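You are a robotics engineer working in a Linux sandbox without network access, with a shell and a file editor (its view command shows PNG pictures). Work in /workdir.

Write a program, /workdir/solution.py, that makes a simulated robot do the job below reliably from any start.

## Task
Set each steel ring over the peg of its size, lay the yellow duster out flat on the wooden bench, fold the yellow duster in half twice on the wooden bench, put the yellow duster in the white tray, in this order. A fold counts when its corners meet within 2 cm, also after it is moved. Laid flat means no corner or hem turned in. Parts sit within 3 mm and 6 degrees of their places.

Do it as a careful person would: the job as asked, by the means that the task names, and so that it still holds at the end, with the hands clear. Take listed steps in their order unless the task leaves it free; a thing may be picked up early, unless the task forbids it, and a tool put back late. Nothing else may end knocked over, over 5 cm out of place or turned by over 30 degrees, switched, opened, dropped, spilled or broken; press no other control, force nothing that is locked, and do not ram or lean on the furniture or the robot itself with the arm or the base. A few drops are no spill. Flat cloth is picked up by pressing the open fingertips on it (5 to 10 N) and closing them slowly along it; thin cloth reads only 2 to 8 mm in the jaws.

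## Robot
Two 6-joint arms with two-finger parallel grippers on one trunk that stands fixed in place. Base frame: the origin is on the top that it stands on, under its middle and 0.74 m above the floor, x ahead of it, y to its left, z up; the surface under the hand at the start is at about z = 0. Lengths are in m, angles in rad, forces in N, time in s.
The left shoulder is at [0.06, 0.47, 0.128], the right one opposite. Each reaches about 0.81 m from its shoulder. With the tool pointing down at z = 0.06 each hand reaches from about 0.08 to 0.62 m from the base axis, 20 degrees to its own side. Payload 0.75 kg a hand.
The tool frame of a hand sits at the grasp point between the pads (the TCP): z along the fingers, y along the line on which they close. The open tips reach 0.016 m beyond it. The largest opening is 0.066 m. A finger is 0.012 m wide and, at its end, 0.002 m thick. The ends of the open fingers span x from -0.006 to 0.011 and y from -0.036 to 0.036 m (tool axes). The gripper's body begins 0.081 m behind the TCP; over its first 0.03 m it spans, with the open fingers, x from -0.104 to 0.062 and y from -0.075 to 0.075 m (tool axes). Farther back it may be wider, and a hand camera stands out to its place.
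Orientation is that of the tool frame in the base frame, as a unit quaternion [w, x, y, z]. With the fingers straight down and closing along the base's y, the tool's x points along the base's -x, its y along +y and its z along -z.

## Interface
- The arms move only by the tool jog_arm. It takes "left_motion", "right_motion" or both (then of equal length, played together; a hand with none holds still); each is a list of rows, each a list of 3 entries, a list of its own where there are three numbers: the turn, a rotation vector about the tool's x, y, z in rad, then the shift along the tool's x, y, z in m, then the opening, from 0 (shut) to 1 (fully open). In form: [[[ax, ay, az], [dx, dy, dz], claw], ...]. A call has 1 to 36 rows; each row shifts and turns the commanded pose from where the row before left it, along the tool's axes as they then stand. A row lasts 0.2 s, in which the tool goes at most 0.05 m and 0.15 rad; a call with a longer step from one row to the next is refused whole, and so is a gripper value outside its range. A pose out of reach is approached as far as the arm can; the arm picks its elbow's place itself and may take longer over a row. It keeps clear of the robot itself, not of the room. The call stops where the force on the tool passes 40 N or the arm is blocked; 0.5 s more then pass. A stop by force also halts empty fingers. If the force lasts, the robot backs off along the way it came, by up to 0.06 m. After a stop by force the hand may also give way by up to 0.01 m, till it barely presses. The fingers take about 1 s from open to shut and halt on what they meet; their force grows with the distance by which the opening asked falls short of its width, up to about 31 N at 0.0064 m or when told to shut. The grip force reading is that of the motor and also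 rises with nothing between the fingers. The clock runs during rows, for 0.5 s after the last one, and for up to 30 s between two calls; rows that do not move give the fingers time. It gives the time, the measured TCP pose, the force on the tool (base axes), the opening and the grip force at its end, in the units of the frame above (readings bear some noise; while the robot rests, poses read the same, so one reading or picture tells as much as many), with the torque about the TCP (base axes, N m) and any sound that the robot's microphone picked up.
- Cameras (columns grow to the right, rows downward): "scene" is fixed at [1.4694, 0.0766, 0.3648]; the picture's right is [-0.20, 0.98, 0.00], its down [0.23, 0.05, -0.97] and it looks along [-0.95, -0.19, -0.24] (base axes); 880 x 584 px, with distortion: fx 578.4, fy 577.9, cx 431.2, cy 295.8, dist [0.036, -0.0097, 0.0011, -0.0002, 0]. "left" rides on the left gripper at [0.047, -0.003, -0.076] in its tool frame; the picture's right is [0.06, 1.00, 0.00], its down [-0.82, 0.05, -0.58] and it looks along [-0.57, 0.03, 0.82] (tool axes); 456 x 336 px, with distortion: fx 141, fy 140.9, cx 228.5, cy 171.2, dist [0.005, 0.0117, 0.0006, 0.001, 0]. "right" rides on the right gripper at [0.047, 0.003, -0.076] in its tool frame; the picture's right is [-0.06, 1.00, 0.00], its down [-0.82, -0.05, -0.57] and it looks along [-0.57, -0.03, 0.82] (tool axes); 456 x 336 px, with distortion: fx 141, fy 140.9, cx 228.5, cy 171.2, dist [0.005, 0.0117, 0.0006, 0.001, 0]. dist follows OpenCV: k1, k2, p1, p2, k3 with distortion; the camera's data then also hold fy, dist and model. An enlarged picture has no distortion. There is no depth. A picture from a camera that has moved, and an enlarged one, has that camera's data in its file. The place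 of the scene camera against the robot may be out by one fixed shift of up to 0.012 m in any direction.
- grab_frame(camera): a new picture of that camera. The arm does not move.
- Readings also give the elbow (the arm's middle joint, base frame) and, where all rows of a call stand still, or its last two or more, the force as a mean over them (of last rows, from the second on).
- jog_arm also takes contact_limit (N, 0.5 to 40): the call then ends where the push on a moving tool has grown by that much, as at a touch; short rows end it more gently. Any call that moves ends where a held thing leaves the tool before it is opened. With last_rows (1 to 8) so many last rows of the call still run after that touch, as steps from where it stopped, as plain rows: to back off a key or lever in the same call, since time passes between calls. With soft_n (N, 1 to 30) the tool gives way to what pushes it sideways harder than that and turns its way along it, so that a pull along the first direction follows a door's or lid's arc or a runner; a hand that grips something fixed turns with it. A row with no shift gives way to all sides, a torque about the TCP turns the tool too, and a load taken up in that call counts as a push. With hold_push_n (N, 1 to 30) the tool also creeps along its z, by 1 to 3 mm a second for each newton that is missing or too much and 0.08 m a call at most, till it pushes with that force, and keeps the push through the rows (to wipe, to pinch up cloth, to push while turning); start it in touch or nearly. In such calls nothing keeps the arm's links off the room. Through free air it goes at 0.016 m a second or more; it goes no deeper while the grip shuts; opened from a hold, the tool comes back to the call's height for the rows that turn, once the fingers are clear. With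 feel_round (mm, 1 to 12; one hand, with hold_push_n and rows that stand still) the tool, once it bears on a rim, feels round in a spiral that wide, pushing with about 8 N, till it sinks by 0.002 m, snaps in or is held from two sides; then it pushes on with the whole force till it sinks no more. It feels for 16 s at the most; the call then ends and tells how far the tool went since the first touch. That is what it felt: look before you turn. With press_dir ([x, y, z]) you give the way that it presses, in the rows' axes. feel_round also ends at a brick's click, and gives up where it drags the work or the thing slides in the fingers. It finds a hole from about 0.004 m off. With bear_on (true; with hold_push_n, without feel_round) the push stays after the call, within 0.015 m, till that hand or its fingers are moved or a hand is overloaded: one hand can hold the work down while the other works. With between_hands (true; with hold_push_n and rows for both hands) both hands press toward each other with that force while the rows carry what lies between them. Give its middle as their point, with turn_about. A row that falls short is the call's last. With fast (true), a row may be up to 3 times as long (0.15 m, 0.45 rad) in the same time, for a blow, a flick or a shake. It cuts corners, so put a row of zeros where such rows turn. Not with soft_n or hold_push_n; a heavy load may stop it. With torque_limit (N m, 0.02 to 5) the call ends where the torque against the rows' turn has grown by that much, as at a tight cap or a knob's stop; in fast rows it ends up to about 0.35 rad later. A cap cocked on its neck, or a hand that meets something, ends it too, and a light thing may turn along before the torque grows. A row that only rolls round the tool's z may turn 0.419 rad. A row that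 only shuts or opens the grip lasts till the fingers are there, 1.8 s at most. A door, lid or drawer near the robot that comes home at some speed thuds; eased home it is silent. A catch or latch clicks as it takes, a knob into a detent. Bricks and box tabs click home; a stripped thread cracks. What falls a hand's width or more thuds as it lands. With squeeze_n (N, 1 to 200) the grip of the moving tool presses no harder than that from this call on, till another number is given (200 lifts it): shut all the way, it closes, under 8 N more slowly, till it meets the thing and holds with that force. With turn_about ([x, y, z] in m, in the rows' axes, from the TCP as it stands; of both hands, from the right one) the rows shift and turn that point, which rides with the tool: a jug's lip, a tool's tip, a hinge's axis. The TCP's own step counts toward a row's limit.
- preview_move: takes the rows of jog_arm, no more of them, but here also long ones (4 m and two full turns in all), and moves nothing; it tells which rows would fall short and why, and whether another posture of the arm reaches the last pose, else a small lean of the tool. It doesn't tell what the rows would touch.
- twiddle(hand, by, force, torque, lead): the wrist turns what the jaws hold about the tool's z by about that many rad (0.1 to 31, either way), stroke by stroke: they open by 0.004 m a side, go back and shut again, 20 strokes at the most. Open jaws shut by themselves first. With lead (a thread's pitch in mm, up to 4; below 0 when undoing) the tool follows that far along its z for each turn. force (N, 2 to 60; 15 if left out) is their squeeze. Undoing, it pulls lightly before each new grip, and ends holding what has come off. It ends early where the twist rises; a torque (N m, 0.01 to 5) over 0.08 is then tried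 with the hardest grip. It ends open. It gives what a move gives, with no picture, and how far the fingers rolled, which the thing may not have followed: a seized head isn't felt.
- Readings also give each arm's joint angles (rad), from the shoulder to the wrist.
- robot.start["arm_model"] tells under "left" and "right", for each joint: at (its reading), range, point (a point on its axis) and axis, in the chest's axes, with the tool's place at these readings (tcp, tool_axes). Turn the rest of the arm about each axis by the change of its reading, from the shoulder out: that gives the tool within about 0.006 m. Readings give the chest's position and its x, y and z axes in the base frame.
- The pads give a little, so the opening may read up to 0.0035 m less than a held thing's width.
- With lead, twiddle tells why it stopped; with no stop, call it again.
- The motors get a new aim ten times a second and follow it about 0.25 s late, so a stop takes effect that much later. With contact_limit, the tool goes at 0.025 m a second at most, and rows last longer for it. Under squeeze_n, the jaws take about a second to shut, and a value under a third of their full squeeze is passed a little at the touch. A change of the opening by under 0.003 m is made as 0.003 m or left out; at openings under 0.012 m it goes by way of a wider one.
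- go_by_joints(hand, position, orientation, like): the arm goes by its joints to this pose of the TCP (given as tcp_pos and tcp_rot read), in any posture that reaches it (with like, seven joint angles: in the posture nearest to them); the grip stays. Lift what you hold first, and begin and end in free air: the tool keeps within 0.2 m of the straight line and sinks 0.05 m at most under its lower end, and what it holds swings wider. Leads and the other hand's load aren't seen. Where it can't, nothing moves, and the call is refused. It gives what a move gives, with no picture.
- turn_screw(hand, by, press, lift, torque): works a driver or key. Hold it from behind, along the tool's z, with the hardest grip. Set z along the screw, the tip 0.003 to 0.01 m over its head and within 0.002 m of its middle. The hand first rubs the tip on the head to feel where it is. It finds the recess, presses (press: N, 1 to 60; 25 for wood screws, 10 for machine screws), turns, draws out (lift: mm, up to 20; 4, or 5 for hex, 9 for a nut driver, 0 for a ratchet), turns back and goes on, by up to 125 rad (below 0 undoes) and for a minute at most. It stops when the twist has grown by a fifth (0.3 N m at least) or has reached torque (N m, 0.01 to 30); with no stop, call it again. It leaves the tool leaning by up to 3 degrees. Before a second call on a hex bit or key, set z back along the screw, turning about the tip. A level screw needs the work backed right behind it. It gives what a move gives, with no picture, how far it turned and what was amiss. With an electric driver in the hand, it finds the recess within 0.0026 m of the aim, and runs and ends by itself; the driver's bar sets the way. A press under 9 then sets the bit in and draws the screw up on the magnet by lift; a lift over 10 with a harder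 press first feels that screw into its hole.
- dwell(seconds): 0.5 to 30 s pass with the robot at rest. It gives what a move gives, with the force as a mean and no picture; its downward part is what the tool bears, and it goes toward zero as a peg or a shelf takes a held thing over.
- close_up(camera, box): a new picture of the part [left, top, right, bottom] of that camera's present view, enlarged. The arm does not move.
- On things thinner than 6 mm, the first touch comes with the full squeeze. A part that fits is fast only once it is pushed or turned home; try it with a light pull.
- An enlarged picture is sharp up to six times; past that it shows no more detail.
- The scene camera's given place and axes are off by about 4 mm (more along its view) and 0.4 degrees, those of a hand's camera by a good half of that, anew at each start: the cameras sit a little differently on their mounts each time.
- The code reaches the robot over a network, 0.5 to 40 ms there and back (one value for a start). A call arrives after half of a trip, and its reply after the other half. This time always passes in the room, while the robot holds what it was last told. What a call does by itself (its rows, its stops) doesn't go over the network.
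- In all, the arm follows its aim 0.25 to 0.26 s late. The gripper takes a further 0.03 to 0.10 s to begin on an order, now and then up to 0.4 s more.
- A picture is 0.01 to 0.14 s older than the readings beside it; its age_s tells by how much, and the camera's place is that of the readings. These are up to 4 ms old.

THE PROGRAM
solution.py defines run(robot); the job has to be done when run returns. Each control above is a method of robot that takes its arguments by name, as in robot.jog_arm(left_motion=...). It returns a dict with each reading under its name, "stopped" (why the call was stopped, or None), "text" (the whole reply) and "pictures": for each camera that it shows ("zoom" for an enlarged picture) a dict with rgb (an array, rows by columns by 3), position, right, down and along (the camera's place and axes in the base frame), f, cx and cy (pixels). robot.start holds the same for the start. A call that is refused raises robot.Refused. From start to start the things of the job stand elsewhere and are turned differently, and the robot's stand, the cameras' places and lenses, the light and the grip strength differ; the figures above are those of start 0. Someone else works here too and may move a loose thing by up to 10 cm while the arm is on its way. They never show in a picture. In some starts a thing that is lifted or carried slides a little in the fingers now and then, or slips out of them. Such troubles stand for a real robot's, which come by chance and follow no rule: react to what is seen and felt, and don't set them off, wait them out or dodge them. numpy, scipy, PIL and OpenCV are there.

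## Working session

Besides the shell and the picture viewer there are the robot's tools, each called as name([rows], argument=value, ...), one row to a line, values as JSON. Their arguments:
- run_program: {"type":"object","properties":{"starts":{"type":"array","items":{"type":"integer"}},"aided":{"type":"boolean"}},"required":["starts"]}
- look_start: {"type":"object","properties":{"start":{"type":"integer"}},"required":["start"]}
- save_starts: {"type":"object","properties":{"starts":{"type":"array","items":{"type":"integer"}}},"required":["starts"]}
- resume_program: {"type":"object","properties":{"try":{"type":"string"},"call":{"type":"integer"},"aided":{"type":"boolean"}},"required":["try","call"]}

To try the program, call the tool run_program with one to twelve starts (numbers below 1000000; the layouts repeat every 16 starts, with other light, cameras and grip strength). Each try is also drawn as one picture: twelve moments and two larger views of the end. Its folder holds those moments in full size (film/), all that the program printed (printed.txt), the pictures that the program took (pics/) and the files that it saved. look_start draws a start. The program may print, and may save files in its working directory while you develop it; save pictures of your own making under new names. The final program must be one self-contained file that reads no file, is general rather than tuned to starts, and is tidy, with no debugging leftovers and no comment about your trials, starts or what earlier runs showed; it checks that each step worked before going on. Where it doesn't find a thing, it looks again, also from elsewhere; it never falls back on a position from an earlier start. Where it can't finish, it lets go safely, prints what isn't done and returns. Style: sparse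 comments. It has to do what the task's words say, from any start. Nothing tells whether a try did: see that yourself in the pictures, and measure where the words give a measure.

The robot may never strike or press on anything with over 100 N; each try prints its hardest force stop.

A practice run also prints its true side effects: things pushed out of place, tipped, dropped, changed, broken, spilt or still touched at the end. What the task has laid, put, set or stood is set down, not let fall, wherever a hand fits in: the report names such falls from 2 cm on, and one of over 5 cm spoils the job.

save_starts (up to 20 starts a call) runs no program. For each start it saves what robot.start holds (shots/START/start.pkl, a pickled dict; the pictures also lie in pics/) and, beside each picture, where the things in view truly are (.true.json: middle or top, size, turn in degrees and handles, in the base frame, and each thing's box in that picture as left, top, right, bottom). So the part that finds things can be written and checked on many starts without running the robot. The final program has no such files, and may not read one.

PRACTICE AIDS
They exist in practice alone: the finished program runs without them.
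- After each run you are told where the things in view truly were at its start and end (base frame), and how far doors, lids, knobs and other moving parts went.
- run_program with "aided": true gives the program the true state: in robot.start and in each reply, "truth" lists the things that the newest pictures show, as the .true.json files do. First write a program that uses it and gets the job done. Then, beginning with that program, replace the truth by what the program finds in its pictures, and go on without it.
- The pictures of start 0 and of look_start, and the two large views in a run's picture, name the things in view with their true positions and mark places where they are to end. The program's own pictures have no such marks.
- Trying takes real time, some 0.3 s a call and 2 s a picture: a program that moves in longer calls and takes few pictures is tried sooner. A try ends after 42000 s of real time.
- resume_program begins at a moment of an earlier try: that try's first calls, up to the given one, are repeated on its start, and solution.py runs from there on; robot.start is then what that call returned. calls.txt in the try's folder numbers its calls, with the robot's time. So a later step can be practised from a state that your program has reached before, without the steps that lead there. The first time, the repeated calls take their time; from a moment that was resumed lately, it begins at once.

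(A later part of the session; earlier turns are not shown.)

```bash
cd /workdir && cat src/rings.py
```

```text
GRASP = np.array([0.0, 0.0, 0.010])
RED = -0.22
TURNED = 2.45
SEARCH = (("right", (0.53, -0.26), 1.3), ("right", (0.3, -0.15), 0.3), ("right", (0.57, -0.17), None),
          ("right", (0.4, -0.03), None), ("left", (0.52, -0.1), -1.4), ("left", (0.3, 0.0), -0.6),
          ("left", (0.62, 0.04), None), ("right", (0.69, -0.13), TURNED), ("right", (0.71, -0.25), TURNED),
          ("right", (0.68, -0.03), TURNED), ("right", (0.2, -0.1), None), ("right", (0.55, -0.42), -0.9),
          ("left", (0.4, 0.22), None))


class Held:
    """A ring in the jaws: its middle in tool axes, and the tool's tilt that makes it level."""

    def __init__(self, hand, ring):
        pose = hand.now
        rot = axes_of(pose)
        axis = ring.axis @ rot
        self.bore = ring.bore
        self.middle = (ring.middle - pose[:3]) @ rot
        self.tilt = np.arctan2(-axis[0], -axis[2])


class Rings:
    """Finds the rings and sets each over its peg."""

    def __init__(self, body):
        self.body = body
        self.survey = Survey(body.hands)
        self.stand = None
        self.loose = {}
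        self.seated = set()
        self.axes = dict.fromkeys(BORES, UP)
        self.unseen = dict.fromkeys(BORES, 0)
        self.tried = {bore: [] for bore in BORES}

    def missing(self):
        return [bore for bore in BORES if bore not in self.seated]

    def run(self):
        for count in range(32):
            if not self.missing() or self.body.time > 1000:
                return
            if DEV['t'] > DEV.get('simlimit', 1e9): return  # dev
            try:
                if self.stand is None or not self.loose:
                    self.search(*((1, 0.012) if count else (6, 0.05)))
                self.fetch(min(self.loose, key=self.effort))
            except SETBACKS as trouble:
                print(f"Trying again: {trouble}")
                log('TROUBLE', trouble)  # dev

    def effort(self, bore):
        return norm(self.loose[bore].place[:3] - self.body.right.shoulder) + 0.1 * len(self.tried[bore])

    @contextmanager
    def watching(self, hand, point, distance, yaw=None):
        """Holds the camera over a point. Turned round, the hand sees a far one from above, between its fingers."""
        body, bearing = self.body, hand.bearing(point)
        if yaw != TURNED:
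            body.alone(hand, hand.pose(point, yaw, spot=eye(distance, 0.24 - distance / 4)), 0.8 * distance - 0.05, grip=JAW, hold=1)
            yield
            return
        way = [hand.pose(at(hand.shoulder + 0.46 * level(bearing), 0.2), bearing + swing) for swing in (0.0, TURNED)]
        point = at(hand.shoulder + limited(at(point - hand.shoulder, 0.0), 0.715), point[2])
        pose = hand.pose(point, bearing + TURNED, spot=eye(0.25, 0.9), spare=0.02, give=BOTH)
        body.alone(hand, way[0], 0.2, grip=JAW)
        body.move({hand: [way[1], pose]}, hold=2)
        try:
            yield
        finally:
            body.move({hand: way[1]})
            body.travel({hand: way[0]})

    def search(self, least, slack):
        """Looks over the bench until the stand and a ring are known."""
        looks = list(SEARCH)
        for count, (side, place, yaw) in enumerate(looks):
            if count >= least + len(looks) - len(SEARCH) and self.stand and self.loose:
                return
            hand, centre = getattr(self.body, side), at(place, 0.0)
            with suppress(Trouble):
                with self.watching(hand, centre, 0.35, yaw):
                    DEV['tag'] = 'survey'  # dev
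                    view = self.body.picture(hand, centre, 1.4)
                    for top in self.spots(view, centre, 0.3, 0.34 if least > 1 else 0.24)[:8]:
                        DEV['tag'] = 'spot'  # dev
                        close = self.body.picture(hand, top, min(6.0, 24 * norm(top - view.pos)))
                        self.note(close, fit_ring(close, top, 0.005 if least > 1 else 0.009, self.missing()), slack)
                self.survey.solve()
                view.locate()
                pegs = self.see_stand(view, centre, slack)
                self.survey.solve()
                if pegs and self.stand is None and len(looks) < len(SEARCH) + 3:
                    looks.insert(count + 1, ("right", np.mean(pegs, 0), 1.3))
            dev_marks(self)  # dev
        if self.stand is None or not self.loose:
            raise Trouble("the stand or the rings are not to be seen")

    def spots(self, view, centre, half, least=0.3):
        """Tops of what may be rings, apart from those that are done."""
        tops = []
        for top in spot_rings(view, centre, half, least):
            raised = view.ground(view.project(top), SEAT + THICK)
            pegs = [bore for bore in BORES if self.stand and norm(raised - peg_top(self.stand.place, bore)) < 0.016]
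            if not self.seated.intersection(pegs) and view.clear(top + 0.011 * ROUND).all():
                tops.append(raised if pegs else top)
        return tops

    def see_stand(self, view, centre, slack):
        """Keeps a sighting of the row of pegs if it is plain which is which; gives the tops that showed."""
        fits = {bore: fit_peg(view, top, bore, 0.004) for bore, top in spot_pegs(view, centre, 0.3).items()}
        tops = {bore: top for bore, (top, score) in fits.items() if score > 0.5}
        log('   pegs', {b: round(float(s), 2) for b, (t, s) in fits.items()})  # dev
        if len(tops) >= 4:
            first, last = max(tops), min(tops)
            yaw = heading(tops[last] - tops[first])
            place = np.r_[tops[first] - PEG_PLACE[first] * level(yaw), yaw]
            off = np.inf if self.stand is None else norm((place - self.stand.place)[:2])
            whole = len(tops) >= 5 and (first, last) == (BORES[0], BORES[-1])
            if whole and off > 1.5 * slack:
                self.stand = Mark(place, PEG_TOP, 0.0003)
            if whole or off < min(0.025, 1.5 * slack):
                for bore, top in tops.items():
                    self.survey.add(view, self.stand, top, PEG_PLACE[bore])
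        return list(tops.values())

    def note(self, view, ring, slack):
        """Keeps a sighting of a ring; False if it is a poor one or the ring is on its peg."""
        log('   ring', ring.bore, ring.top, round(np.degrees(ring.tilt)), round(ring.score, 2))  # dev
        if ring.score < 0.62 or view.clear(ring.top + ROUND * OUTER[ring.bore] / 2).mean() < 0.9:
            return False
        if self.stand and self.sits(view, ring):
            self.seated.add(ring.bore)
            self.loose.pop(ring.bore, None)
            return False
        mark = self.loose.get(ring.bore)
        if mark is None or norm(mark.place[:3] - ring.top) > slack:
            rivals = [bore for bore, other in self.loose.items() if norm(other.place[:3] - ring.top) < 0.025]
            if (mark or rivals) and norm(ring.top - view.pos) > 0.42:
                return False
            self.loose = {bore: other for bore, other in self.loose.items() if bore not in rivals}
            mark = self.loose[ring.bore] = Mark(np.r_[ring.top, 0.0], THICK + BOARD / 2 if ring.top[2] < 0.036 else ring.top[2], 0.006)
        self.survey.add(view, mark, ring.top, ranged=True)
        self.axes[ring.bore] = ring.axis
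        return True

    def sits(self, view, ring, peg=None, leeway=0.004):
        peg = peg_top(self.stand.place, ring.bore) if peg is None else peg
        off = norm((view.ground(view.project(ring.top), SEAT + THICK) - peg)[:2])
        return off < leeway and ring.tilt < 0.15 and ring.top[2] < SEAT + THICK + 0.011

    def fetch(self, bore):
        body, top = self.body, self.loose[bore].place[:3]

        def lean(hand):
            try:
                return hand.pose(top, spot=GRASP, spare=0.003)[4]
            except Trouble:
                return np.pi

        hand = body.right if lean(body.right) <= max(0.7, lean(body.left)) else body.left
        view, ring = self.inspect(hand, bore)
        held = self.grasp(hand, view, ring)
        try:
            if hand is body.right and self.seat(hand, held):
                return
        except SETBACKS:
            self.stage(hand, held)
            raise
        self.stage(hand, held)

    def inspect(self, hand, bore):
        """A last close look at a ring, which follows it if it has been moved."""
        mark = self.loose.pop(bore)
        top = mark.place[:3]
        for _ in range(3):
            lean = self.axes[bore] @ level(hand.bearing(top))
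            averted = lean > (0.15 if self.tried[bore] else 0.3)
            turned = norm((top - hand.shoulder)[:2]) > (0.64 if lean < 0.5 else 0.4) and averted != self.unseen[bore] % 2
            with self.watching(hand, top, 0.17, TURNED if turned else None):
                DEV['tag'] = f'ring{bore}'  # dev
                view = self.body.picture(hand, top, 5.0 if turned else 3.0)
                ring = fit_ring(view, top, 0.009, self.missing())
                rest = THICK + self.ground_under(view, ring, ring.top[2])
                beside = abs((ring.top - self.stand.place[:3]) @ level(self.stand.place[3] + np.pi / 2))
                if ring.tilt < 0.1 and ring.top[2] > rest + 0.011 and beside > 0.05:
                    # A level ring beside the stand cannot float: it is a larger one, lower down.
                    top = view.ground(view.project(ring.top), rest)
                    ring = fit_ring(view, top, 0.005, self.missing())
                found = ring.score > 0.62 and abs(ring.top[2] - top[2]) < 0.012
                wide = None if found else self.body.picture(hand, top, 1.2)
            if found:
                if ring.bore == bore:
                    self.loose[bore] = mark
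                if not self.note(view, ring, 0.007):
                    raise Trouble("that ring needs no moving")
                mark = self.loose.pop(ring.bore)
                self.survey.solve()
                rest = THICK + self.ground_under(view, ring, mark.place[2])
                rests = ring.tilt < 0.1 and abs(mark.place[2] - rest) < 0.011
                if rests:
                    mark.height, mark.leeway = rest, 0.0005
                    self.survey.solve()
                view.locate()
                return view, Ring(mark.place[:3], ring.lean * (not rests), ring.bore, ring.score)
            spots = [spot for spot in self.spots(wide, top, 0.15)
                     if all(norm(spot - other.place[:3]) > 0.025 for other in self.loose.values())]
            if not spots:
                break
            top = min(spots, key=lambda spot: norm(spot - top))
        self.unseen[bore] += 1
        raise Trouble(f"the {bore} mm ring is not where it was")

    @staticmethod
    def ground_under(view, ring, z):
        """Height of what a level ring lies on, told by the colour round it."""
        around = ring.top - THICK * UP + ROUND * (OUTER[ring.bore] / 2 + 0.008)
        red = (yellowness(view.sample(view.logs, view.project(around))) < RED).mean()
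        return BOARD * (red > 0.55 or (red > 0.15 and z > THICK + BOARD / 2))

    def clutter(self, view, centre, half, boards):
        """Places round a point, and which of them something stands on."""
        places, logs, valid = view.plan(centre, half)
        hue = yellowness(logs)
        taken = valid & ((hue > 0.35) | (boards & (hue < RED)))
        for bore, mark in self.loose.items():
            taken |= norm((places - mark.place[:3])[..., :2]) < OUTER[bore] / 2 + 0.003
        if self.stand and centre[2] < SEAT:
            along = (places - self.stand.place[:3]) @ turn(self.stand.place[3] * UP)
            taken |= (abs(along[..., 0] - 0.12) < 0.162) & (abs(along[..., 1]) < 0.035 - 0.05 * along[..., 0])
        return places, taken

    def grasp(self, hand, view, ring):
        body = self.body
        radius = OUTER[ring.bore] / 2
        opening = min(JAW, 2 * radius + 0.02)
        places, taken = self.clutter(view, at(ring.middle, max(0.0, ring.middle[2] - THICK / 2)), 0.06, ring.middle[2] < 0.013)
        wanted = body.right.pose(peg_top(self.stand.place, ring.bore) + 0.03 * UP, spot=GRASP)[4]
        choices = []
        for swing in np.radians(np.arange(-90, 91, 10)):
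            yaw = hand.bearing(ring.middle) + swing
            ahead, aside = ring.axis @ level(yaw), ring.axis @ level(yaw + np.pi / 2)
            tilt = np.clip(wanted - np.arcsin(ahead), -0.45, 0.6)
            try:
                pose = hand.pose(ring.middle + (0.002 + 0.003 * ring.tilt) * UP, yaw, tilt, GRASP, 0.006)
            except Trouble:
                continue
            local = abs((places - ring.middle) @ turn(yaw * UP))
            fingers = (local[..., 0] < 0.011) & (local[..., 1] > radius) & (local[..., 1] < opening / 2 + 0.007)
            cost = 6 * taken[fingers].mean() + 0.25 * swing ** 2 + 3 * abs(aside) + 3 * abs(pose[4] - tilt)
            cost += sum(np.cos(yaw - tried) ** 6 for tried in self.tried[ring.bore][-3:])
            choices.append((cost + 20 * max(0.0, abs(pose[4]) - 0.85), pose))
        if not choices:
            raise Trouble(f"the {ring.bore} mm ring is out of reach")
        pose = min(choices, key=lambda choice: choice[0])[1]
        dev_grasp(hand, ring, pose)  # dev
        body.ease({hand: moved(pose, (0.016 + radius * np.sin(ring.tilt) / 2) * UP)}, 0.0025, grip=opening)
        centred = norm((hand.now - pose)[:2]) < 0.004 + 0.001 * len(self.tried[ring.bore])
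        for push in range(3 * centred):
            if hand.now[2] < pose[2] + 0.002 or (push and hand.force[2] > 9):
                break
            body.shift(hand, (pose[2] - hand.now[2]) * UP, speed=0.06)
        if centred and hand.now[2] < pose[2] + 0.006 + 0.008 * ring.tilt:
            body.move({hand: hand.aim}, grip=0.0)
            if -0.004 < hand.width - 2 * radius < 0.0013:
                held = Held(hand, ring)
                body.rise(hand, hand.now[2] + 0.02)
                return held
            body.move({hand: hand.aim}, grip=opening)
        body.rise(hand, pose[2] + 0.035)
        hand.adrift = True
        self.tried[ring.bore].append(pose[3])
        self.loose[ring.bore] = Mark(np.r_[ring.top, 0.0], ring.top[2], 0.006)
        raise Trouble(f"the {ring.bore} mm ring was not gripped well")

    @staticmethod
    def check_grip(hand, held):
        if hand.width < OUTER[held.bore] - 0.008:
            raise Trouble(f"the {held.bore} mm ring slipped out")

    def stage(self, hand, held):
        """Sets a held ring down on free bench, where the right hand can take it squarely."""
        body, centre = self.body, np.array([0.26, -0.04, 0.0])
        if hand.width < 0.015:
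            return
        tilt = np.clip(held.tilt, -0.4, 0.5)
        body.alone(hand, hand.pose(at(centre, 0.05) + 0.07 * level(hand.bearing(centre)), tilt=tilt, spot=held.middle), 0.1)
        self.check_grip(hand, held)
        DEV['tag'] = 'stage'  # dev
        view = body.picture(hand, centre, 1.0)
        places, taken = self.clutter(view, centre, 0.12, True)
        for top in spot_rings(view, centre, 0.14):
            taken |= norm(places - top) < 0.03
        room = np.minimum(cv2.distanceTransform((~taken).astype(np.uint8), cv2.DIST_L2, 5) * GRID, 0.06)
        spot = places[np.unravel_index((room - 0.3 * norm(places - centre)).argmax(), room.shape)]
        lowest = THICK / 2 + OUTER[held.bore] / 2 * abs(np.sin(tilt - held.tilt))
        pose = hand.pose(at(spot, lowest + 0.008), tilt=tilt, spot=held.middle, spare=0.003)
        body.move({hand: moved(pose, 0.05 * UP)})
        body.ease({hand: pose}, 0.006)
        body.shift(hand, -0.007 * UP)
        body.move({hand: hand.aim}, grip=OUTER[held.bore] + 0.016)
        body.rise(hand, hand.now[2] + 0.03)
        self.loose[held.bore] = Mark(np.r_[at(spot, THICK), 0.0], THICK, 0.006)

    def sight(self, hand, held, least):
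        """Measures the peg and the held ring in one picture."""
        top = peg_top(self.stand.place, held.bore)
        self.body.travel({hand: hand.pose(top, tilt=held.tilt, spot=eye(0.14, -0.02))}, 0.1, hold=1)
        self.check_grip(hand, held)
        rot = axes_of(hand.now)
        guess = hand.now[:3] + rot @ held.middle + THICK / 2 * UP
        DEV['tag'] = f'peg{held.bore}'  # dev
        view = self.body.picture(hand, 0.35 * top + 0.65 * guess, 2.2)
        peg, score = fit_peg(view, top, held.bore, 0.008)
        log('   peg', (peg - top) * 1000, round(score, 2))  # dev
        if score < 0.45:
            self.stand = None
            self.see_stand(self.body.picture(hand, top, 1.0), top, 0.0)
            raise Trouble(f"the {held.bore} mm peg is not where it was")
        if norm(peg - top) > 0.004:
            self.stand = Mark(self.stand.place + np.r_[peg - top, 0.0], PEG_TOP, 0.0003)
        self.survey.add(view, self.stand, peg, PEG_PLACE[held.bore])
        self.survey.solve()
        pixel = view.project(peg)
        view.locate()
        ring = fit_ring(view, guess, 0.009, [held.bore], 0.004, known=True)
        peg = view.ground(pixel, PEG_TOP)
        dev_held(hand, held, ring, peg)  # dev
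        if ring.score < least:
            raise Trouble(f"the {held.bore} mm ring is not to be seen in the jaws")
        return peg, Held(hand, ring)

    def seat(self, hand, held):
        """Brings a held ring down over its peg. False if it has to be gripped anew."""
        body, drift = self.body, np.zeros(3)
        for attempt, dither in enumerate((-0.0007, -0.0017, 0.0005)):
            top = peg_top(self.stand.place, held.bore)
            if not -0.3 < held.tilt < 0.6 or hand.pose(top + 0.025 * UP, None, held.tilt, held.middle, 0.003)[4] > held.tilt + 0.05:
                return False
            peg, seen = self.sight(hand, held, 0.53 if attempt else 0.3)
            held.middle = seen.middle
            held.tilt += (seen.tilt - held.tilt) * (1.0 if abs(seen.tilt - held.tilt) > 0.05 else 0.7)
            over = peg + (THICK / 2 + 0.004) * UP + dither * level(hand.bearing(peg))
            goal = hand.pose(over - drift, None, held.tilt, held.middle, 0.003)
            if goal[4] > held.tilt + 0.05 or held.tilt > 0.7:
                return False
            body.ease({hand: goal}, 0.0009)
            self.check_grip(hand, held)
            dev_over(self, hand, held, peg)  # dev
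            width = hand.width
            for step in (0.008, 0.006, 0.005, 0.004, 0.004):
                body.shift(hand, -step * UP)
                sunk, astray = goal[2] - hand.now[2], at(hand.now - goal, 0.0)
                log('   sunk', (hand.now - goal) * 1000)  # dev
                if sunk < 0.005 and norm(astray - drift) > 0.003:
                    drift = 0.6 * astray
                    break
                if sunk > 0.0155 or hand.force[2] > 11:
                    break
            if sunk > (0.0132 if hand.width > width - 0.0015 else 0.015):
                body.move({hand: hand.aim}, grip=OUTER[held.bore] + 0.012)
                self.confirm(hand, held.bore, peg)
                return True
            body.rise(hand, goal[2] + 0.012)
        return False

    def confirm(self, hand, bore, peg):
        top = at(peg, SEAT + THICK)
        self.body.move({hand: [moved(hand.aim, 0.045 * UP), hand.pose(top, tilt=0.2, spot=eye(0.16, 0.25))]}, hold=1)
        DEV['tag'] = f'placed{bore}'  # dev
        view = self.body.picture(hand, top, 3.0)
        ring = fit_ring(view, top, 0.012, [bore], known=True)
        dev_placed(view, ring, peg)  # dev
        if ring.score > 0.35 and self.sits(view, ring, peg):
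            self.seated.add(bore)
        else:
            self.loose[bore] = Mark(np.r_[ring.top, 0.0], ring.top[2], 0.006)
```

```bash
cd /workdir && ls -ld --time-style=full-iso runs runs/034_start2* | head -5; ls -l --time-style=full-iso runs/034_start228 runs/034_start228/pics | head -14; head -c 1500 runs/034_start228/calls.txt; echo; cat src/cloth.py | wc -l
```

```text
drwxr-xr-x 221 agent agent 12288 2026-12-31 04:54:20.050476718 +0000 runs
drwxr-xr-x   4 agent agent  4096 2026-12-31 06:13:01.026649266 +0000 runs/034_start224
drwxr-xr-x   4 agent agent  4096 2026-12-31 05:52:36.294604503 +0000 runs/034_start225
drwxr-xr-x   4 agent agent  4096 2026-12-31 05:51:43.234602563 +0000 runs/034_start226
drwxr-xr-x   4 agent agent  4096 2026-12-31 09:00:16.295016047 +0000 runs/034_start227
runs/034_start228:
total 1712
-rw-r--r-- 1 agent agent   35699 1970-01-01 00:00:00.000000000 +0000 calls.txt
drwxr-xr-x 2 agent agent    4096 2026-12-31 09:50:54.703127098 +0000 film
-rw-r--r-- 1 agent agent 1577061 1970-01-01 00:00:00.000000000 +0000 film.png
drwxr-xr-x 2 agent agent   20480 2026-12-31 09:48:05.367128046 +0000 pics
-rw-r--r-- 1 agent agent    1822 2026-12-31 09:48:15.131121266 +0000 printed.txt
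-rw-r--r-- 1 agent agent  101268 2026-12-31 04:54:14.278365811 +0000 solution.py

runs/034_start228/pics:
total 61864
-rw-r--r-- 1 agent agent    272 1970-01-01 00:00:00.000000000 +0000 000_left.json
-rw-r--r-- 1 agent agent 203222 1970-01-01 00:00:00.000000000 +0000 000_left.png
-rw-r--r-- 1 agent agent    273 1970-01-01 00:00:00.000000000 +0000 000_right.json
1 3.4 s jog_arm
2 3.4 s close_up
3 3.6 s close_up
4 3.9 s close_up
5 4.2 s close_up
6 4.5 s close_up
7 4.7 s close_up
8 7.9 s jog_arm
9 7.9 s close_up
10 8.1 s close_up
11 8.4 s close_up
12 8.7 s close_up
13 9.0 s close_up
14 9.2 s close_up
15 12.0 s jog_arm
16 12.0 s close_up
17 12.1 s close_up
18 12.4 s close_up
19 12.7 s close_up
20 13.0 s close_up
21 15.7 s jog_arm
22 15.7 s close_up
23 15.8 s close_up
24 16.1 s close_up
25 16.4 s close_up
26 19.7 s jog_arm
27 19.7 s close_up
28 19.8 s close_up
29 20.1 s close_up
30 20.3 s close_up
31 20.6 s close_up
32 20.9 s close_up
33 21.2 s close_up
34 24.1 s jog_arm
35 24.1 s close_up
36 24.3 s close_up
37 24.5 s close_up
38 24.8 s close_up
39 28.0 s jog_arm
40 28.0 s close_up
41 29.9 s jog_arm
42 30.6 s jog_arm
43 31.6 s jog_arm
44 32.7 s jog_arm
45 33.6 s jog_arm
46 36.9 s jog_arm
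47 36.9 s close_up
48 38.5 s jog_arm
49 39.3 s jog_arm
50 40.0 s jog_arm
51 40.7 s jog_arm
52 41.6 s jog_arm
53 43.0 s jog_arm
54 43.0 s close_up
55 46.9 s jog_arm
56 46.9 s close_up
57 48.6 s jog_arm
58 49.3 s jog_arm
59 50.8 s jog_arm
60 51.7 s jog_arm
61 52.6 s jog_arm
62 54.2 s jog_arm
63 55.2 s jog_arm
64 58.1 s jog_arm
65 58.1 s close_up
66 59.6 s jog_arm
67 60.3 s jog_arm
68 61.9 s jog_arm
69 62.8 s jog_arm
70 63.5 s jog_arm
71 64.2 s jog_arm
72 64.9 s jog_arm
73 65.8 s jog_arm
74 67.3 s jog_arm
75 67.3 s close_up
76 70.5 s jog_arm
77 70.5 s close_up
78 70.8 s close_up
79 73.0 s jog_arm
80 73.0 s close_up
81 75.7 s jog_arm
82 76.4 s jog_arm
83 77.
718
```

```bash
cd /workdir && cat src/cloth.py
```

```text
NEAR = 0.15
AHEAD, LEFT = level(0.0), level(np.pi / 2)
LOOKOUTS = ((0.3, 0.1), (0.55, 0.1), (0.5, 0.35), (0.4, -0.15))
HOLDS = 0.0008
RIDGE = 0.045
JUT = 0.021
GAP = 0.0168
TIME_UP = 2700.0
# By how many millimetres each corner of the flat duster may fall short: near right, far right, far left, near left.
BLUNT = (9.0, 5.0, 7.5, 9.0)
# Ways to let go: the height at which the jaws open, and the fingers' path from there, outward and up.
LEVEL = (0.0, [(0.038, 0.002), (0.05, 0.055)])
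TOPPLE = (0.018, [(0.015, -0.004), (0.036, -0.012), (0.04, 0.05)])


def across(hand, corner, forward):
    """The yaw that closes the jaws along a corner's middle line and points most nearly forward."""
    yaws = heading(corner.inward) + np.array([0.5, -0.5]) * np.pi
    return max(yaws, key=lambda yaw: level(yaw) @ forward - 9 * (abs(wrap(yaw - hand.bearing(corner.tip))) > 2.6))


def tips_at(hand, point, yaw, tilt=0.0, roll=0.0, give=BOTH):
    """A pose with the lower edge of the fingertips at the point."""
    pose = hand.pose(np.array(point), yaw, tilt, TIP * UP, 0.006, roll, give)
    return moved(pose, -axes_of(pose)[:, 0] * np.clip(0.025 * pose[4], -0.005, 0.005))


def over(hand, corner, forward, depth, lean=0.0):
    """A pose with the fingertips that far inside a corner, the outer one lower by the lean."""
    yaw = across(hand, corner, forward)
    roll = lean * np.sign(level(yaw + np.pi / 2) @ corner.inward)
    return tips_at(hand, corner.tip + depth * corner.inward, yaw, 0.0, roll, give=TILT)


def strain(hand, corner, forward):
    """How far the tool has to tilt to pinch a corner."""
    with suppress(Trouble):
        if norm((corner.tip - hand.shoulder)[:2]) > 0.21:
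            return max(abs(over(hand, corner, forward, depth)[4]) for depth in (0.01, 0.03))
    return np.pi


class Duster:
    """Lays the duster flat, folds it twice and puts it in the tray."""

    def __init__(self, body, survey, stand):
        self.body, self.survey, self.stand = body, survey, stand
        self.lane = stand[1] + 0.375
        self.spot = np.array([0.46, self.lane, 0.0])
        self.floor = {hand: 0.001 for hand in body.hands}
        self.depth = {}
        self.folds = 0
        self.smoothed = False
        self.curled = False
        self.lays = 0
        self.failures = 0
        self.length = None
        self.targets = None
        self.hung_by = None
        self.held = None
        self.edge = None
        self.jut = JUT
        self.tray = None
        self.gap = None
        self.stowed = False

    def run(self):
        while not self.stowed and self.failures < 12 and self.body.time < TIME_UP:
            try:
                self.step(self.overview())
                self.failures = 0
            except SETBACKS as trouble:
                print(f"Trying again: {trouble}")
                log('TROUBLE', trouble)  # dev
                self.failures += 1
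                self.let_go()

    def step(self, sheet):
        """Does what the duster's present state calls for."""
        size = sides(sheet.frame())
        dev_sheet(self, sheet)  # dev
        if sheet.area > 0.9 and size.min() > 0.27 and self.failures < 2:
            self.folds = 0
            self.smooth(sheet)
        elif self.folds == 1 and size[0] < 0.19 and size[1] < 0.33 and sheet.area > 0.36 and self.failures < 2:
            self.second_fold(sheet)
        elif self.folds == 2 and size.max() < 0.21 and sheet.area > 0.17 and self.failures < 2:
            if self.in_tray(sheet.outline, 0.03).any():
                self.check(sheet)
            else:
                self.tidy(sheet)
        else:
            self.spread(sheet)

    def smooth(self, sheet):
        """Irons blunt corners, turns the duster over if they stay blunt, and folds it once it lies flat."""
        left, right = self.body.hands
        corners = self.measure(sheet)
        slack = max(0, self.lays - 3)
        blunt = [index for index, corner in enumerate(corners) if corner.flaw > BLUNT[index] + 1.2 * slack]
        straight = (sheet.area > 0.955 - 0.007 * slack and sides(corners).min() > 0.283 - 0.002 * slack
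                    and max(sheet.hem(side).max() for side in range(4)) < 0.009 + 0.0015 * slack)
        if not self.smoothed:
            # The far right corner ends up hidden at the bottom, where one that has been bent turns under.
            self.curled, self.smoothed = 1 in blunt, True
            worth = [index for index in blunt if not self.curled or corners[index].flaw > 13]
            for index in worth:
                self.iron((right, left)[index // 2], corners[index])
            if worth:
                return
        if blunt or self.curled or not straight or self.aslant(corners[2]) > 8 + 1.2 * slack:
            self.lay_again(corners[2], corners[1], 0.004)
        else:
            self.first_fold(sheet, corners)

    def aslant(self, corner):
        """A corner's flaw as seen at a slant from outside, where a raised tip shows as a blunt one."""
        DEV['step'] = 'aslant'  # dev
        flaw = self.closely(corner, heading(corner.inward), 0.7)[1].flaw
        dev_aslant(corner, flaw)  # dev
        return flaw

    def ground(self, points):
        """Height of what lies under the duster there: the bench, the red board, or the rings on their stand."""
        x, y = np.moveaxis(points[..., :2] - self.stand[:2], -1, 0)
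        return np.select([(y > 0.21) | ((x < -0.07) & (y > -0.07)), y > 0.075], [0.0, BOARD], PEG_TOP)

    def look(self, spot, distance):
        hand = self.body.left
        pose = hand.pose(spot, -np.pi / 2, 0.0, eye(distance, 0.13), give=BOTH)
        self.bring(hand, pose, 0.1, grip=JAW, hold=1)
        return self.body.picture(hand, spot, 0.75 / distance)

    def bring(self, hand, pose, height, **options):
        """Travels with one hand; the other gets out of the way unless it holds the duster."""
        if self.body.other(hand).grip > 0.1:
            self.part()
            self.body.alone(hand, pose, height, **options)
        else:
            self.body.travel({hand: pose}, height, **options)

    def part(self):
        """Draws the right hand off sideways where the two stand too close to turn."""
        left, right = self.body.hands
        gap = at(right.aim - left.aim, 0.0)
        if norm(gap) < 0.2:
            lifted = moved(right.aim, 0.02 * unit(gap) + max(0.0, 0.08 - right.aim[2]) * UP)
            self.body.move({right: [lifted, moved(lifted, -0.22 * LEFT)]})

    def overview(self):
        DEV['tag'] = f'over{self.folds}'  # dev
        for spot in (self.spot, *(at(place, 0.0) for place in LOOKOUTS)):
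            with suppress(Trouble):
                for distance in ((0.5, 0.44, 0.32)[self.folds], 0.5, 0.53):
                    sheet = Sheet(self.look(spot, distance), spot, 0.3, 0.002 + 0.002 * self.folds)
                    spot = self.spot = sheet.middle
                    if sheet.whole:
                        break
                return sheet
        raise Trouble("the duster is not to be seen")

    def inspect(self, guesses):
        """Looks straight down on {hand: corner}; gives (hand, sheet, corner) for each that shows."""
        body, found = self.body, []
        poses = {hand: hand.pose(guess.tip, -hand.sign * np.pi / 2, spot=eye(0.2, 0.05), give=BOTH) for hand, guess in guesses.items()}
        for hand, guess in guesses.items():
            other = body.other(hand)
            body.travel({hand: poses[hand], other: moved(poses[other], 0.07 * other.sign * LEFT)}, grip=JAW, hold=1)
            DEV['tag'] = f'inspect{self.folds}'  # dev
            centre = guess.tip + 0.03 * guess.inward
            sheet = Sheet(body.picture(hand, centre, 2.0), centre, 0.1, 0.002 + 0.002 * self.folds)
            found.append((hand, sheet, sheet.square(guess)))
        return [sighting for sighting in found if sighting[2]]

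    def measure(self, sheet):
        """The four corners by a close look at each; the two views of them also tell the arms' errors."""
        left, right = self.body.hands
        rough, marks, flaws = sheet.squared(), {}, {}
        for indices in ({right: 1, left: 2}, {right: 0, left: 3}):
            for hand, close, corner in self.inspect({hand: rough[index] for hand, index in indices.items()}):
                index = indices[hand]
                marks[index] = Mark(np.r_[at(corner.tip, sheet.z), 0.0], sheet.z, 0.001)
                flaws[index] = max(corner.flaw, 600 * norm(close.stagger(corner))) if self.folds else corner.flaw
                self.survey.add(close.view, marks[index], at(corner.tip, sheet.z))
                if rough[index].flaw < 99:
                    self.survey.add(sheet.view, marks[index], at(rough[index].tip, sheet.z))
        self.survey.solve()
        corners = [Corner(marks[index].place, guess.edges, flaws[index]) if index in marks else Corner(guess.tip, guess.edges, 99.0)
                   for index, guess in enumerate(rough)]
        dev_measure(self, sheet, rough, corners)  # dev
        return corners

    def follow(self, legs, **options):
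        """Moves the hands that hold the duster along a list of {hand: pose}."""
        for _ in range(3):
            if self.body.move({hand: [leg[hand] for leg in legs] for hand in legs[0]}, **options):
                return
            if self.body.stopped:
                break
            nearest = np.argmin([sum(norm((hand.now - pose)[:3]) for hand, pose in leg.items()) for leg in legs])
            legs = legs[nearest + 1:] or legs[-1:]
        raise Trouble("the duster slipped or an arm was held up")

    def sags(self):
        return {hand: np.clip(hand.aim[2] - hand.now[2], -0.005, 0.02) for hand in self.body.hands}

    def let_go(self):
        """Clears the empty hands away, lowers what the others hold and opens them."""
        body = self.body
        holding = [hand for hand in body.hands if hand.grip < 0.1]
        middle = np.mean([hand.tips for hand in holding or body.hands], 0)
        if holding and middle[2] > 0.075:
            with suppress(Trouble):
                for hand in set(body.hands) - set(holding):
                    body.travel({hand: hand.rest})
            shift = at(np.clip(middle[:2] - [0.7 * middle[2], 0], [0.2, self.lane - 0.1], [0.42, self.lane + 0.15]) - middle[:2], 0.0)
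            with suppress(Trouble):
                self.follow([{hand: tips_at(hand, at(hand.tips + shift, 0.04), hand.aim[3], min(0.3, hand.aim[4])) for hand in holding}])
            self.spot = at(middle + shift, 0.0) + 0.08 * AHEAD
        with suppress(Trouble):
            if holding:
                body.move({hand: hand.aim for hand in holding}, grip=0.03)
            for hand in body.hands:
                body.rise(hand, 0.08)
            self.part()
            if body.right.aim[1] > -0.3:
                body.travel({body.right: body.right.rest}, grip=JAW)

    def handle(self, hand, corner, forward):
        """Where a corner is pinched: on the hem beside it if a finger would else land on the board or the arm strain."""
        beside = corner.beside(forward, 0.018)
        cramped = self.ground(corner.tip - 0.008 * corner.inward) > 0
        return beside if cramped or strain(hand, corner, forward) > max(0.4, strain(hand, beside, forward)) else corner

    def take(self, corners, forward, opening=0.033, aside=0.0):
        """Looks closely at {hand: corner} and pinches each, or the place that far along its edge."""
        body, seen, places = self.body, dict(corners), {}
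        for attempt in range(3):
            looks = {}
            for hand, corner in corners.items():
                place = corner.beside(forward[hand], aside)
                centre = (place.tip + corner.tip) / 2 + 0.015 * place.inward
                looks[hand] = centre, hand.pose(centre, across(hand, place, forward[hand]), spot=eye(0.19 + aside, 0.17 + aside), give=BOTH)
            if len(looks) == 1:
                self.bring(hand, looks[hand][1], 0.09, grip=JAW, hold=1)
            else:
                body.travel({hand: pose for hand, (centre, pose) in looks.items()}, grip=JAW, hold=1)
            for hand, corner in corners.items():
                DEV['tag'] = f"take {DEV['step']}"  # dev
                sheet = Sheet(body.picture(hand, looks[hand][0], 2.0), corner.beside(forward[hand], aside).tip, 0.12)
                seen[hand] = sheet.near(corner.tip, 0.045) or sheet.foremost(corner)
                if seen[hand] is None:
                    raise Trouble("a corner of the duster is not where it was")
                dev_tip(hand, corner, seen[hand])  # dev
                places[hand] = sheet.beside(seen[hand], forward[hand], aside) if aside else self.handle(hand, seen[hand], forward[hand])
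            self.pinch({hand: places[hand] for hand in corners}, forward, opening, 0.0013, 6.5 + 1.5 * attempt)
            corners = {hand: seen[hand] for hand in corners if hand.width < HOLDS}
            if not corners:
                return seen
            opening += 0.004
        body.move({hand: hand.aim for hand in corners}, grip=0.03)
        raise Trouble("the duster cannot be pinched there")

    def press(self, poses, opening, layers, push):
        """Sets the open fingertips down at {hand: pose} until they push that hard."""
        body = self.body
        body.ease({hand: moved(pose, (0.008 + 0.003 * layers) * UP) for hand, pose in poses.items()}, 0.003, grip=opening)
        body.move({hand: moved(hand.aim, (pose[2] + 0.001 * layers + self.floor[hand] - hand.now[2]) * UP)
                   for hand, pose in poses.items()}, speed=0.04)
        for _ in range(6):
            light = [hand for hand in poses if hand.force[2] < push]
            if light:
                body.move({hand: moved(hand.aim, -(push + 2.0 - max(2.0, hand.force[2])) / 2700 * UP) for hand in light})
        DEV['info'] = {hand: f'off {((hand.now - pose)[:3] * 1000).round(1)} roll {(hand.now - pose)[5] * 1000:.0f}/{pose[5] * 1000:.0f} tilt {pose[4]:.2f} F {hand.force[2]}' for hand, pose in poses.items()}  # dev

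    def stroke(self, paths, openings):
        """Works the jaws slowly while the hands, from where they press, move as {hand: poses} do."""
        tracks = {hand: [(hand.aim + pose - path[0], opening / JAW) for pose, opening in zip(path, openings)]
                  for hand, path in paths.items()}
        if not self.body.play({hand: track[1:] + 2 * track[-1:] for hand, track in tracks.items()}):
            self.body.move({hand: hand.aim for hand in paths}, grip=openings[-1])

    def pinch(self, corners, forward, opening, step, push):
        """Pins the duster with the inner finger, pushes its edge up with the outer one, which stands a step lower, and lifts."""
        openings = np.linspace(opening, 0.0, int(opening / 0.006) + 2)
        steps = list(zip(np.linspace(opening / 2 - 0.004, opening - 0.004, len(openings)), step / np.maximum(openings, 0.028)))
        paths = {hand: [over(hand, corner, forward[hand], depth, lean) for depth, lean in steps] for hand, corner in corners.items()}
< truncated lines 290-465 >
..., self.lane + hand.sign * (width + inset) / 2), [AHEAD, -hand.sign * LEFT]) for hand in (left, right)}
        self.set_down({hand: tips_at(hand, corner.tip + self.depth[hand] * corner.inward, across(hand, corner, -hand.sign * LEFT))
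                       for hand, corner in corners.items()},
                      {hand: -corner.inward for hand, corner in corners.items()}, TOPPLE)
        self.spot = np.array([NEAR + SIDE / 2, self.lane, 0.0])
        self.lays, self.smoothed, self.held = self.lays + 1, False, (corners[left].tip, corners[right].tip)
        for hand, _, corner in self.inspect(corners)[::-1]:
            dev_cloth('laid')  # dev
            self.iron(hand, corner)

    def first_fold(self, sheet, corners):
        """Pinches up a ridge across the middle, lifts it until both halves hang, and draws them down with the fold leading."""
        body, (left, right) = self.body, self.body.hands
        DEV['step'] = 'fold1'  # dev
        self.crease({hand: halving(sheet, corners, side) - 0.001 * AHEAD for hand, side in ((left, 2), (right, 0))})
        middle, half = at(left.tips + right.tips, 0.0) / 2, at(left.tips - right.tips, 0.0) / 2
        end, swing = np.array([0.41, max(0.1, self.lane - 0.02), 0.0]), np.pi / 2 - heading(half)
        length, yaws = (SIDE - RIDGE) / 2 + 0.009, {hand: hand.aim[3] for hand in body.hands}
        sags = dict.fromkeys(yaws, 0.0)

        def both(point, z, share=1.0):
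            return {hand: hand.pose(at(point + hand.sign * turn(share * swing * UP) @ half, z + sags[hand] * (z > 0.02)),
                                    yaw + share * swing, 0.0, TIP * UP, 0.01, give=ROLL) for hand, yaw in yaws.items()}

        self.follow([both(middle, length + 0.04, 0.0), both(end - 0.275 * AHEAD, length + 0.04)], speed=0.12, hold=2)
        dev_hang(self.body)  # dev
        sags = self.sags()
        self.follow([both(end - run * AHEAD, z) for run, z in ((0.265, length + 0.011), (0.2, length + 0.002), (0.125, length - 0.007),
                                                               (0.08, length - 0.028), (0.02, 0.042))], speed=0.12)
        self.set_down(both(end, 0.001), dict.fromkeys(yaws, AHEAD), TOPPLE)
        self.folds, self.held, self.length, self.spot = 1, None, None, end - 0.07 * AHEAD

    def crease(self, places):
        """Pinches up a ridge between {hand: place}."""
        body, (left, right) = self.body, self.body.hands
        yaws = {hand: heading(hand.sign * (places[right] - places[left])) for hand in places}
        poses = {hand: tips_at(hand, place, yaws[hand], 0.0, 0.009 * np.sin(yaws[hand] - hand.bearing(place)), TILT)
                 for hand, place in places.items()}
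        body.travel({hand: moved(pose, 0.04 * UP) for hand, pose in poses.items()}, grip=RIDGE)
        self.press(poses, RIDGE, 1, 8.0)
        self.stroke({hand: [pose] * 12 for hand, pose in poses.items()}, np.linspace(RIDGE, 0.0, 12))
        body.move({hand: moved(hand.aim, 0.06 * UP) for hand in poses}, speed=0.08)
        for hand in places: dev_pinch(self.body, hand, RIDGE, DEV['info'][hand])  # dev
        if min(left.width, right.width) < HOLDS:
            raise Trouble("the duster cannot be pinched there")

    def closely(self, guess, yaw, tilt=0.0, z=0.0):
        """The sheet round a corner, and that corner, as the left hand sees them from close by."""
        hand, centre = self.body.left, guess.tip + 0.03 * guess.inward
        self.bring(hand, hand.pose(centre, yaw, tilt, eye(0.2, 0.12), give=BOTH), 0.1, grip=JAW, hold=1)
        DEV['tag'] = f"take {DEV['step']}"  # dev
        sheet = Sheet(self.body.picture(hand, centre, 2.0), centre, 0.1, z + 0.002 + 0.0015 * self.folds)
        corner = sheet.square(guess)
        if corner is None:
            raise Trouble("a corner of the duster is not where it was")
        return sheet, corner

    def slide(self, point, *shifts):
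        """Presses the fingertips on the folded duster at the point and draws it over the bench by each shift."""
        body, hand = self.body, self.body.left
        poses = [tips_at(hand, place, 0.0) for place in np.cumsum([point, *shifts], 0)]
        self.bring(hand, moved(poses[0], 0.05 * UP), 0.08, grip=0.012)
        self.press({hand: poses[0]}, 0.012, 1 + 2 * self.folds, 4.0)
        dev_slide(self, 'pressed', DEV['info'][hand])  # dev
        goal, lead = hand.tips + sum(shifts), hand.aim - poses[0]
        body.move({hand: [pose + lead for pose in 2 * poses[:1] + poses]}, speed=0.08, hold_push_n=2)
        dev_slide(self, 'moved', ((goal - hand.tips) * 1000).round(1))  # dev
        if not body.stopped:
            body.shift(hand, limited(at(goal - hand.tips, 0.0), 0.02), speed=0.04, hold_push_n=2)
        hand.adrift = True
        dev_slide(self, 'mended', ((goal - hand.tips) * 1000).round(1))  # dev
        body.rise(hand, 0.06)
        self.spot = self.spot + sum(shifts)

    def see_edge(self):
        hand = self.body.left
        DEV['tag'] = 'edge'  # dev
        for place in ((0.34, 0.4), (0.3, 0.3), (0.38, 0.5)):
            spot = at(place, 0.0) + self.lane * LEFT
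            self.bring(hand, hand.pose(spot, 0.0, spot=eye(0.3, 0.1), give=BOTH), 0.1, grip=JAW, hold=1)
            self.edge = find_edge(self.body.picture(hand, spot + 0.06 * LEFT, 1.8), spot + 0.06 * LEFT, 0.16)
            log('EDGE', self.edge)  # dev
            if self.edge is not None:
                return
        raise Trouble("the edge of the bench is not to be seen")

    def second_fold(self, sheet):
        """Slides the strip until its left end juts out over the bench's edge, and folds it from there."""
        DEV['step'] = 'fold2'  # dev
        corners = sheet.squared()
        if self.length is None:
            corners = self.measure(sheet)
            excess = np.r_[sides(corners) - 2 * [SIDE / 2 + 0.001, SIDE + 0.004], corners[0].flaw / 1000, corners[3].flaw / 1000]
            if not self.passes(1.6 * excess.max(), "after the first fold"):
                self.spread(sheet)
                return
            self.see_tray()
            self.see_edge()
            self.length = np.clip(sides(corners)[3], SIDE - 0.01, SIDE + 0.015)
        along = unit(corners[2].tip + corners[3].tip - corners[0].tip - corners[1].tip)
        middle = (corners[0].tip + corners[1].tip + SIDE * along) / 2
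        gap = self.edge + self.jut - (middle + SIDE / 2 * along)[1]
        log('GAP', round(gap * 1000), 'heading', round(np.degrees(heading(along))))  # dev
        if abs(gap) < 0.0045:
            self.fold_over(corners, along)
            return
        clear = self.tray[0] - TRAY * abs(level(self.tray[3])).sum() - 0.03
        back = min(0.0, clear - max(corner.tip[0] for corner in corners))
        self.slide(middle + 0.06 * np.sign(gap) * along, *[back * AHEAD][:int(back < -0.005)], gap * LEFT)

    def fold_over(self, corners, along):
        """Takes the jutting hem by its faces and lays it on the other end, corner on corner."""
        body, hand = self.body, self.body.left
        yaw = heading(along) - np.pi / 2
        forward = level(yaw)
        target, seen = (self.closely(corners[index], yaw)[1] for index in (0, 3))
        end = seen.tip + (self.length - (seen.tip - target.tip) @ along) * along
        point = end + 0.06 * forward
        point += (self.edge - point[1]) / along[1] * along
        dev_ends(self, corners, target, seen, end)  # dev
        self.clamp(point, yaw)
        held = at(hand.tips, 0.0)
        inset = ((end - held) @ along - 0.001) * along + (held - end) @ forward * forward
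        dev_clamp(self, end, held)  # dev

        def arc(*legs):
            self.follow([{hand: tips_at(hand, at(held + share * (target.tip + inset - held), z), yaw, 0.0, roll)}
                         for share, z, roll in legs], speed=0.12, hold=1)

        arc((0.005, 0.012, -1.5), (0.04, 0.034, -1.35), (0.17, 0.072, -1.1), (0.35, 0.108, -0.85), (0.53, 0.128, -0.6))
        dev_packet('mid', body, target.tip + 0.1 * along + 0.07 * forward + 0.05 * UP); DEV['tag'] = 'mid fold2'  # dev
        centre = target.tip + 0.03 * target.inward
        seen = Sheet(body.picture(hand, centre, 1.8), centre, 0.09, 0.0035).square(target)
        log('TARGET', None if seen is None else (((seen.tip - target.tip) * 1000).round(1), round(seen.flaw), seen.tip))  # dev
        target = seen or target
        arc((0.66, 0.112, -0.4), (0.82, 0.08, -0.05), (0.92, 0.05, 0.35))
        dev_late(body, 'low', target.tip + 0.06 * along + 0.07 * forward + 0.03 * UP, centre)  # dev
        self.set_down({hand: tips_at(hand, at(target.tip + inset, 0.015), yaw, 0.0, 0.82)}, {hand: -along}, LEVEL)
        self.targets = [target, Corner(corners[1].tip + target.tip - corners[0].tip, corners[1].edges)]
        self.folds, self.smoothed, self.spot = 2, False, target.tip + 0.1 * target.inward

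    def clamp(self, point, yaw):
        """Comes in from beyond the bench's edge, scoops the hem up at that point of it with the lower finger, and shuts."""
        body, hand, outward = self.body, self.body.left, level(yaw + np.pi / 2)
        steps = np.linspace((-0.035, 0.062), (0.003, 0.0), 11)

        def jaws(out, z, opening):
            pose = tips_at(hand, at(point + out * outward, z + self.floor[hand]), yaw, 0.0, -1.7)
            return moved(pose, -opening / 2 * axes_of(pose)[:, 1])

        clear = jaws(0.07, 0.07, steps[0, 1])
        self.bring(hand, clear, 0.1, grip=steps[0, 1])
        for out in (0.003, 0.007, 0.011):
            path = [jaws(out, *step) for step in steps]
            body.ease({hand: jaws(0.045, *steps[0])}, 0.005, -outward)
            body.move({hand: path[0] + hand.aim - hand.now}, speed=0.05)
            dev_jaws(self, 'round', point)  # dev
            start, height = hand.aim, hand.now[2]
            self.stroke({hand: path[:6]}, steps[:6, 1])
            log('HALF', out, 'sank', round((height - hand.now[2]) * 1000, 1), 'w', round(hand.width * 1000, 1), hand.force)  # dev
            # A finger that has got under the bench's top draws the hand down.
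            if hand.now[2] > height - 0.002:
                self.stroke({hand: path[5:]}, steps[5:, 1])
                dev_jaws(self, 'shut', point)  # dev
                if HOLDS < hand.width < 0.006:
                    return
            missed = hand.width <= HOLDS
            body.move({hand: 3 * [start] + [moved(start, 0.04 * outward)]}, speed=0.08, grip=steps[0, 1])
            if missed:
                break
        body.move({hand: [moved(hand.aim, 0.03 * outward), clear]}, speed=0.1)
        self.jut = JUT if self.jut > JUT else JUT + 0.007
        raise Trouble("the duster's hem was missed")

    def passes(self, gap, when):
        """Whether the corners meet well enough; with little time left to fold anew, less has to do."""
        self.gap = gap
        print(f"The corners look {1000 * gap:.0f} mm apart {when}.")
        return gap < GAP * np.interp(TIME_UP - self.body.time, (300, 700), (2, 1))

    def tidy(self, sheet):
        """Smooths the packet's open corner, and stows it if its corners meet; else it has to be folded anew."""
        hand, corners = self.body.left, sheet.squared()
        DEV['step'] = 'tidy'  # dev
        close, corner = self.closely(corners[0], hand.bearing(corners[0].tip))
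        gaps = [close.gap(corner), sides(corners).max() - SIDE / 2]
        if self.targets:
            beyond = [(target.tip - seen.tip) @ target.edges.T for target, seen in zip(self.targets, (corner, corners[1]))]
            gaps += [norm(np.maximum(beyond[0], 0)), beyond[1].max()]
        dev_excess(self, corner, np.array(gaps), 'slid' if not self.targets else 'ironed' if self.smoothed else 'laid')  # dev
        if not self.smoothed:
            self.smoothed = True
            self.iron(hand, corner)
        elif self.passes(max(gaps), "after the second fold"):
            self.stow(corners[2], sheet.middle)
        else:
            log('REJECT packet')  # dev
            self.spread(sheet)

    def check(self, sheet):
        """Ends the work if the packet lies within the tray and its corners still meet."""
        self.see_tray()
        DEV['step'] = 'check'  # dev
        guess = sheet.squared()[0]
        close, corner = self.closely(guess, self.body.left.bearing(guess.tip), z=0.003)
        self.stowed = self.in_tray(sheet.outline, 0.008).all() and self.passes(close.gap(corner), "in the tray")
        if not self.stowed:
            log('REJECT tray')  # dev
            self.spread(sheet)

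    def in_tray(self, points, margin):
        if self.tray is None:
            return np.zeros(len(points), bool)
        return abs((points - self.tray[:3]) @ turn(self.tray[3] * UP)).max(1) < TRAY + margin

    def see_tray(self):
        DEV['tag'] = 'tray'  # dev
        for place in ((0.55, self.lane + 0.25), (0.45, 0.42), (0.55, 0.1)):
            spot = at(place, 0.0)
            self.tray = find_tray(self.look(spot, 0.42), spot, 0.3)
            if self.tray is not None:
                return
        raise Trouble("the tray is not to be seen")

    def stow(self, guess, centre):
        """Pinches the packet's closed corner and tows it along the bench and in over a corner of the tray."""
        hand, yaw = self.body.left, heading(-guess.inward)
        self.see_tray()
        DEV['step'] = 'stow'  # dev
        middle = self.tray[:3]
        way = level(self.tray[3] + np.pi / 4 + np.pi / 2 * np.round((yaw - self.tray[3] - np.pi / 4) / (np.pi / 2)))
        shift = middle - 0.27 * way - guess.tip
        if norm(shift) > 0.08:
            self.targets = None
            self.slide(centre + 0.025 * unit(shift), shift)
            return
        corner = self.closely(guess, yaw - np.pi / 2)[1]
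        corner = Corner(corner.tip + corner.flaw / 1000 * corner.inward, corner.edges)
        opening = 0.05 + 0.006 * self.failures
        self.pinch({hand: corner}, {hand: level(yaw - np.pi / 2)}, opening, 0.003, 7.0)
        dev_packet('up', self.body, hand.tips + 0.06 * corner.inward)  # dev
        if hand.width < HOLDS:
            raise Trouble("the duster cannot be pinched there")
        point = at(hand.tips, 0.0)
        tail, legs = point + 0.12 * corner.inward, []
        while (run := (point - middle) @ way) < 0.045:
            axis = heading(point - tail)
            point = point + 0.02 * level(axis + np.clip(wrap(heading(middle + (run + 0.06) * way - point) - axis), -0.8, 0.8))
            tail = point + 0.12 * unit(tail - point)
            z = np.interp(run, (-0.27, -0.21, -0.07, 0.04), (0.027, 0.052, 0.052, 0.03)) + self.floor[hand]
            legs.append({hand: tips_at(hand, at(point, z), heading(point - tail) - np.pi / 2)})
        self.follow(legs, speed=0.11)
        self.set_down({hand: tips_at(hand, at(middle + 0.078 * way, 0.006), heading(way) - np.pi / 2)}, {hand: way}, TOPPLE)
        self.spot = middle
```

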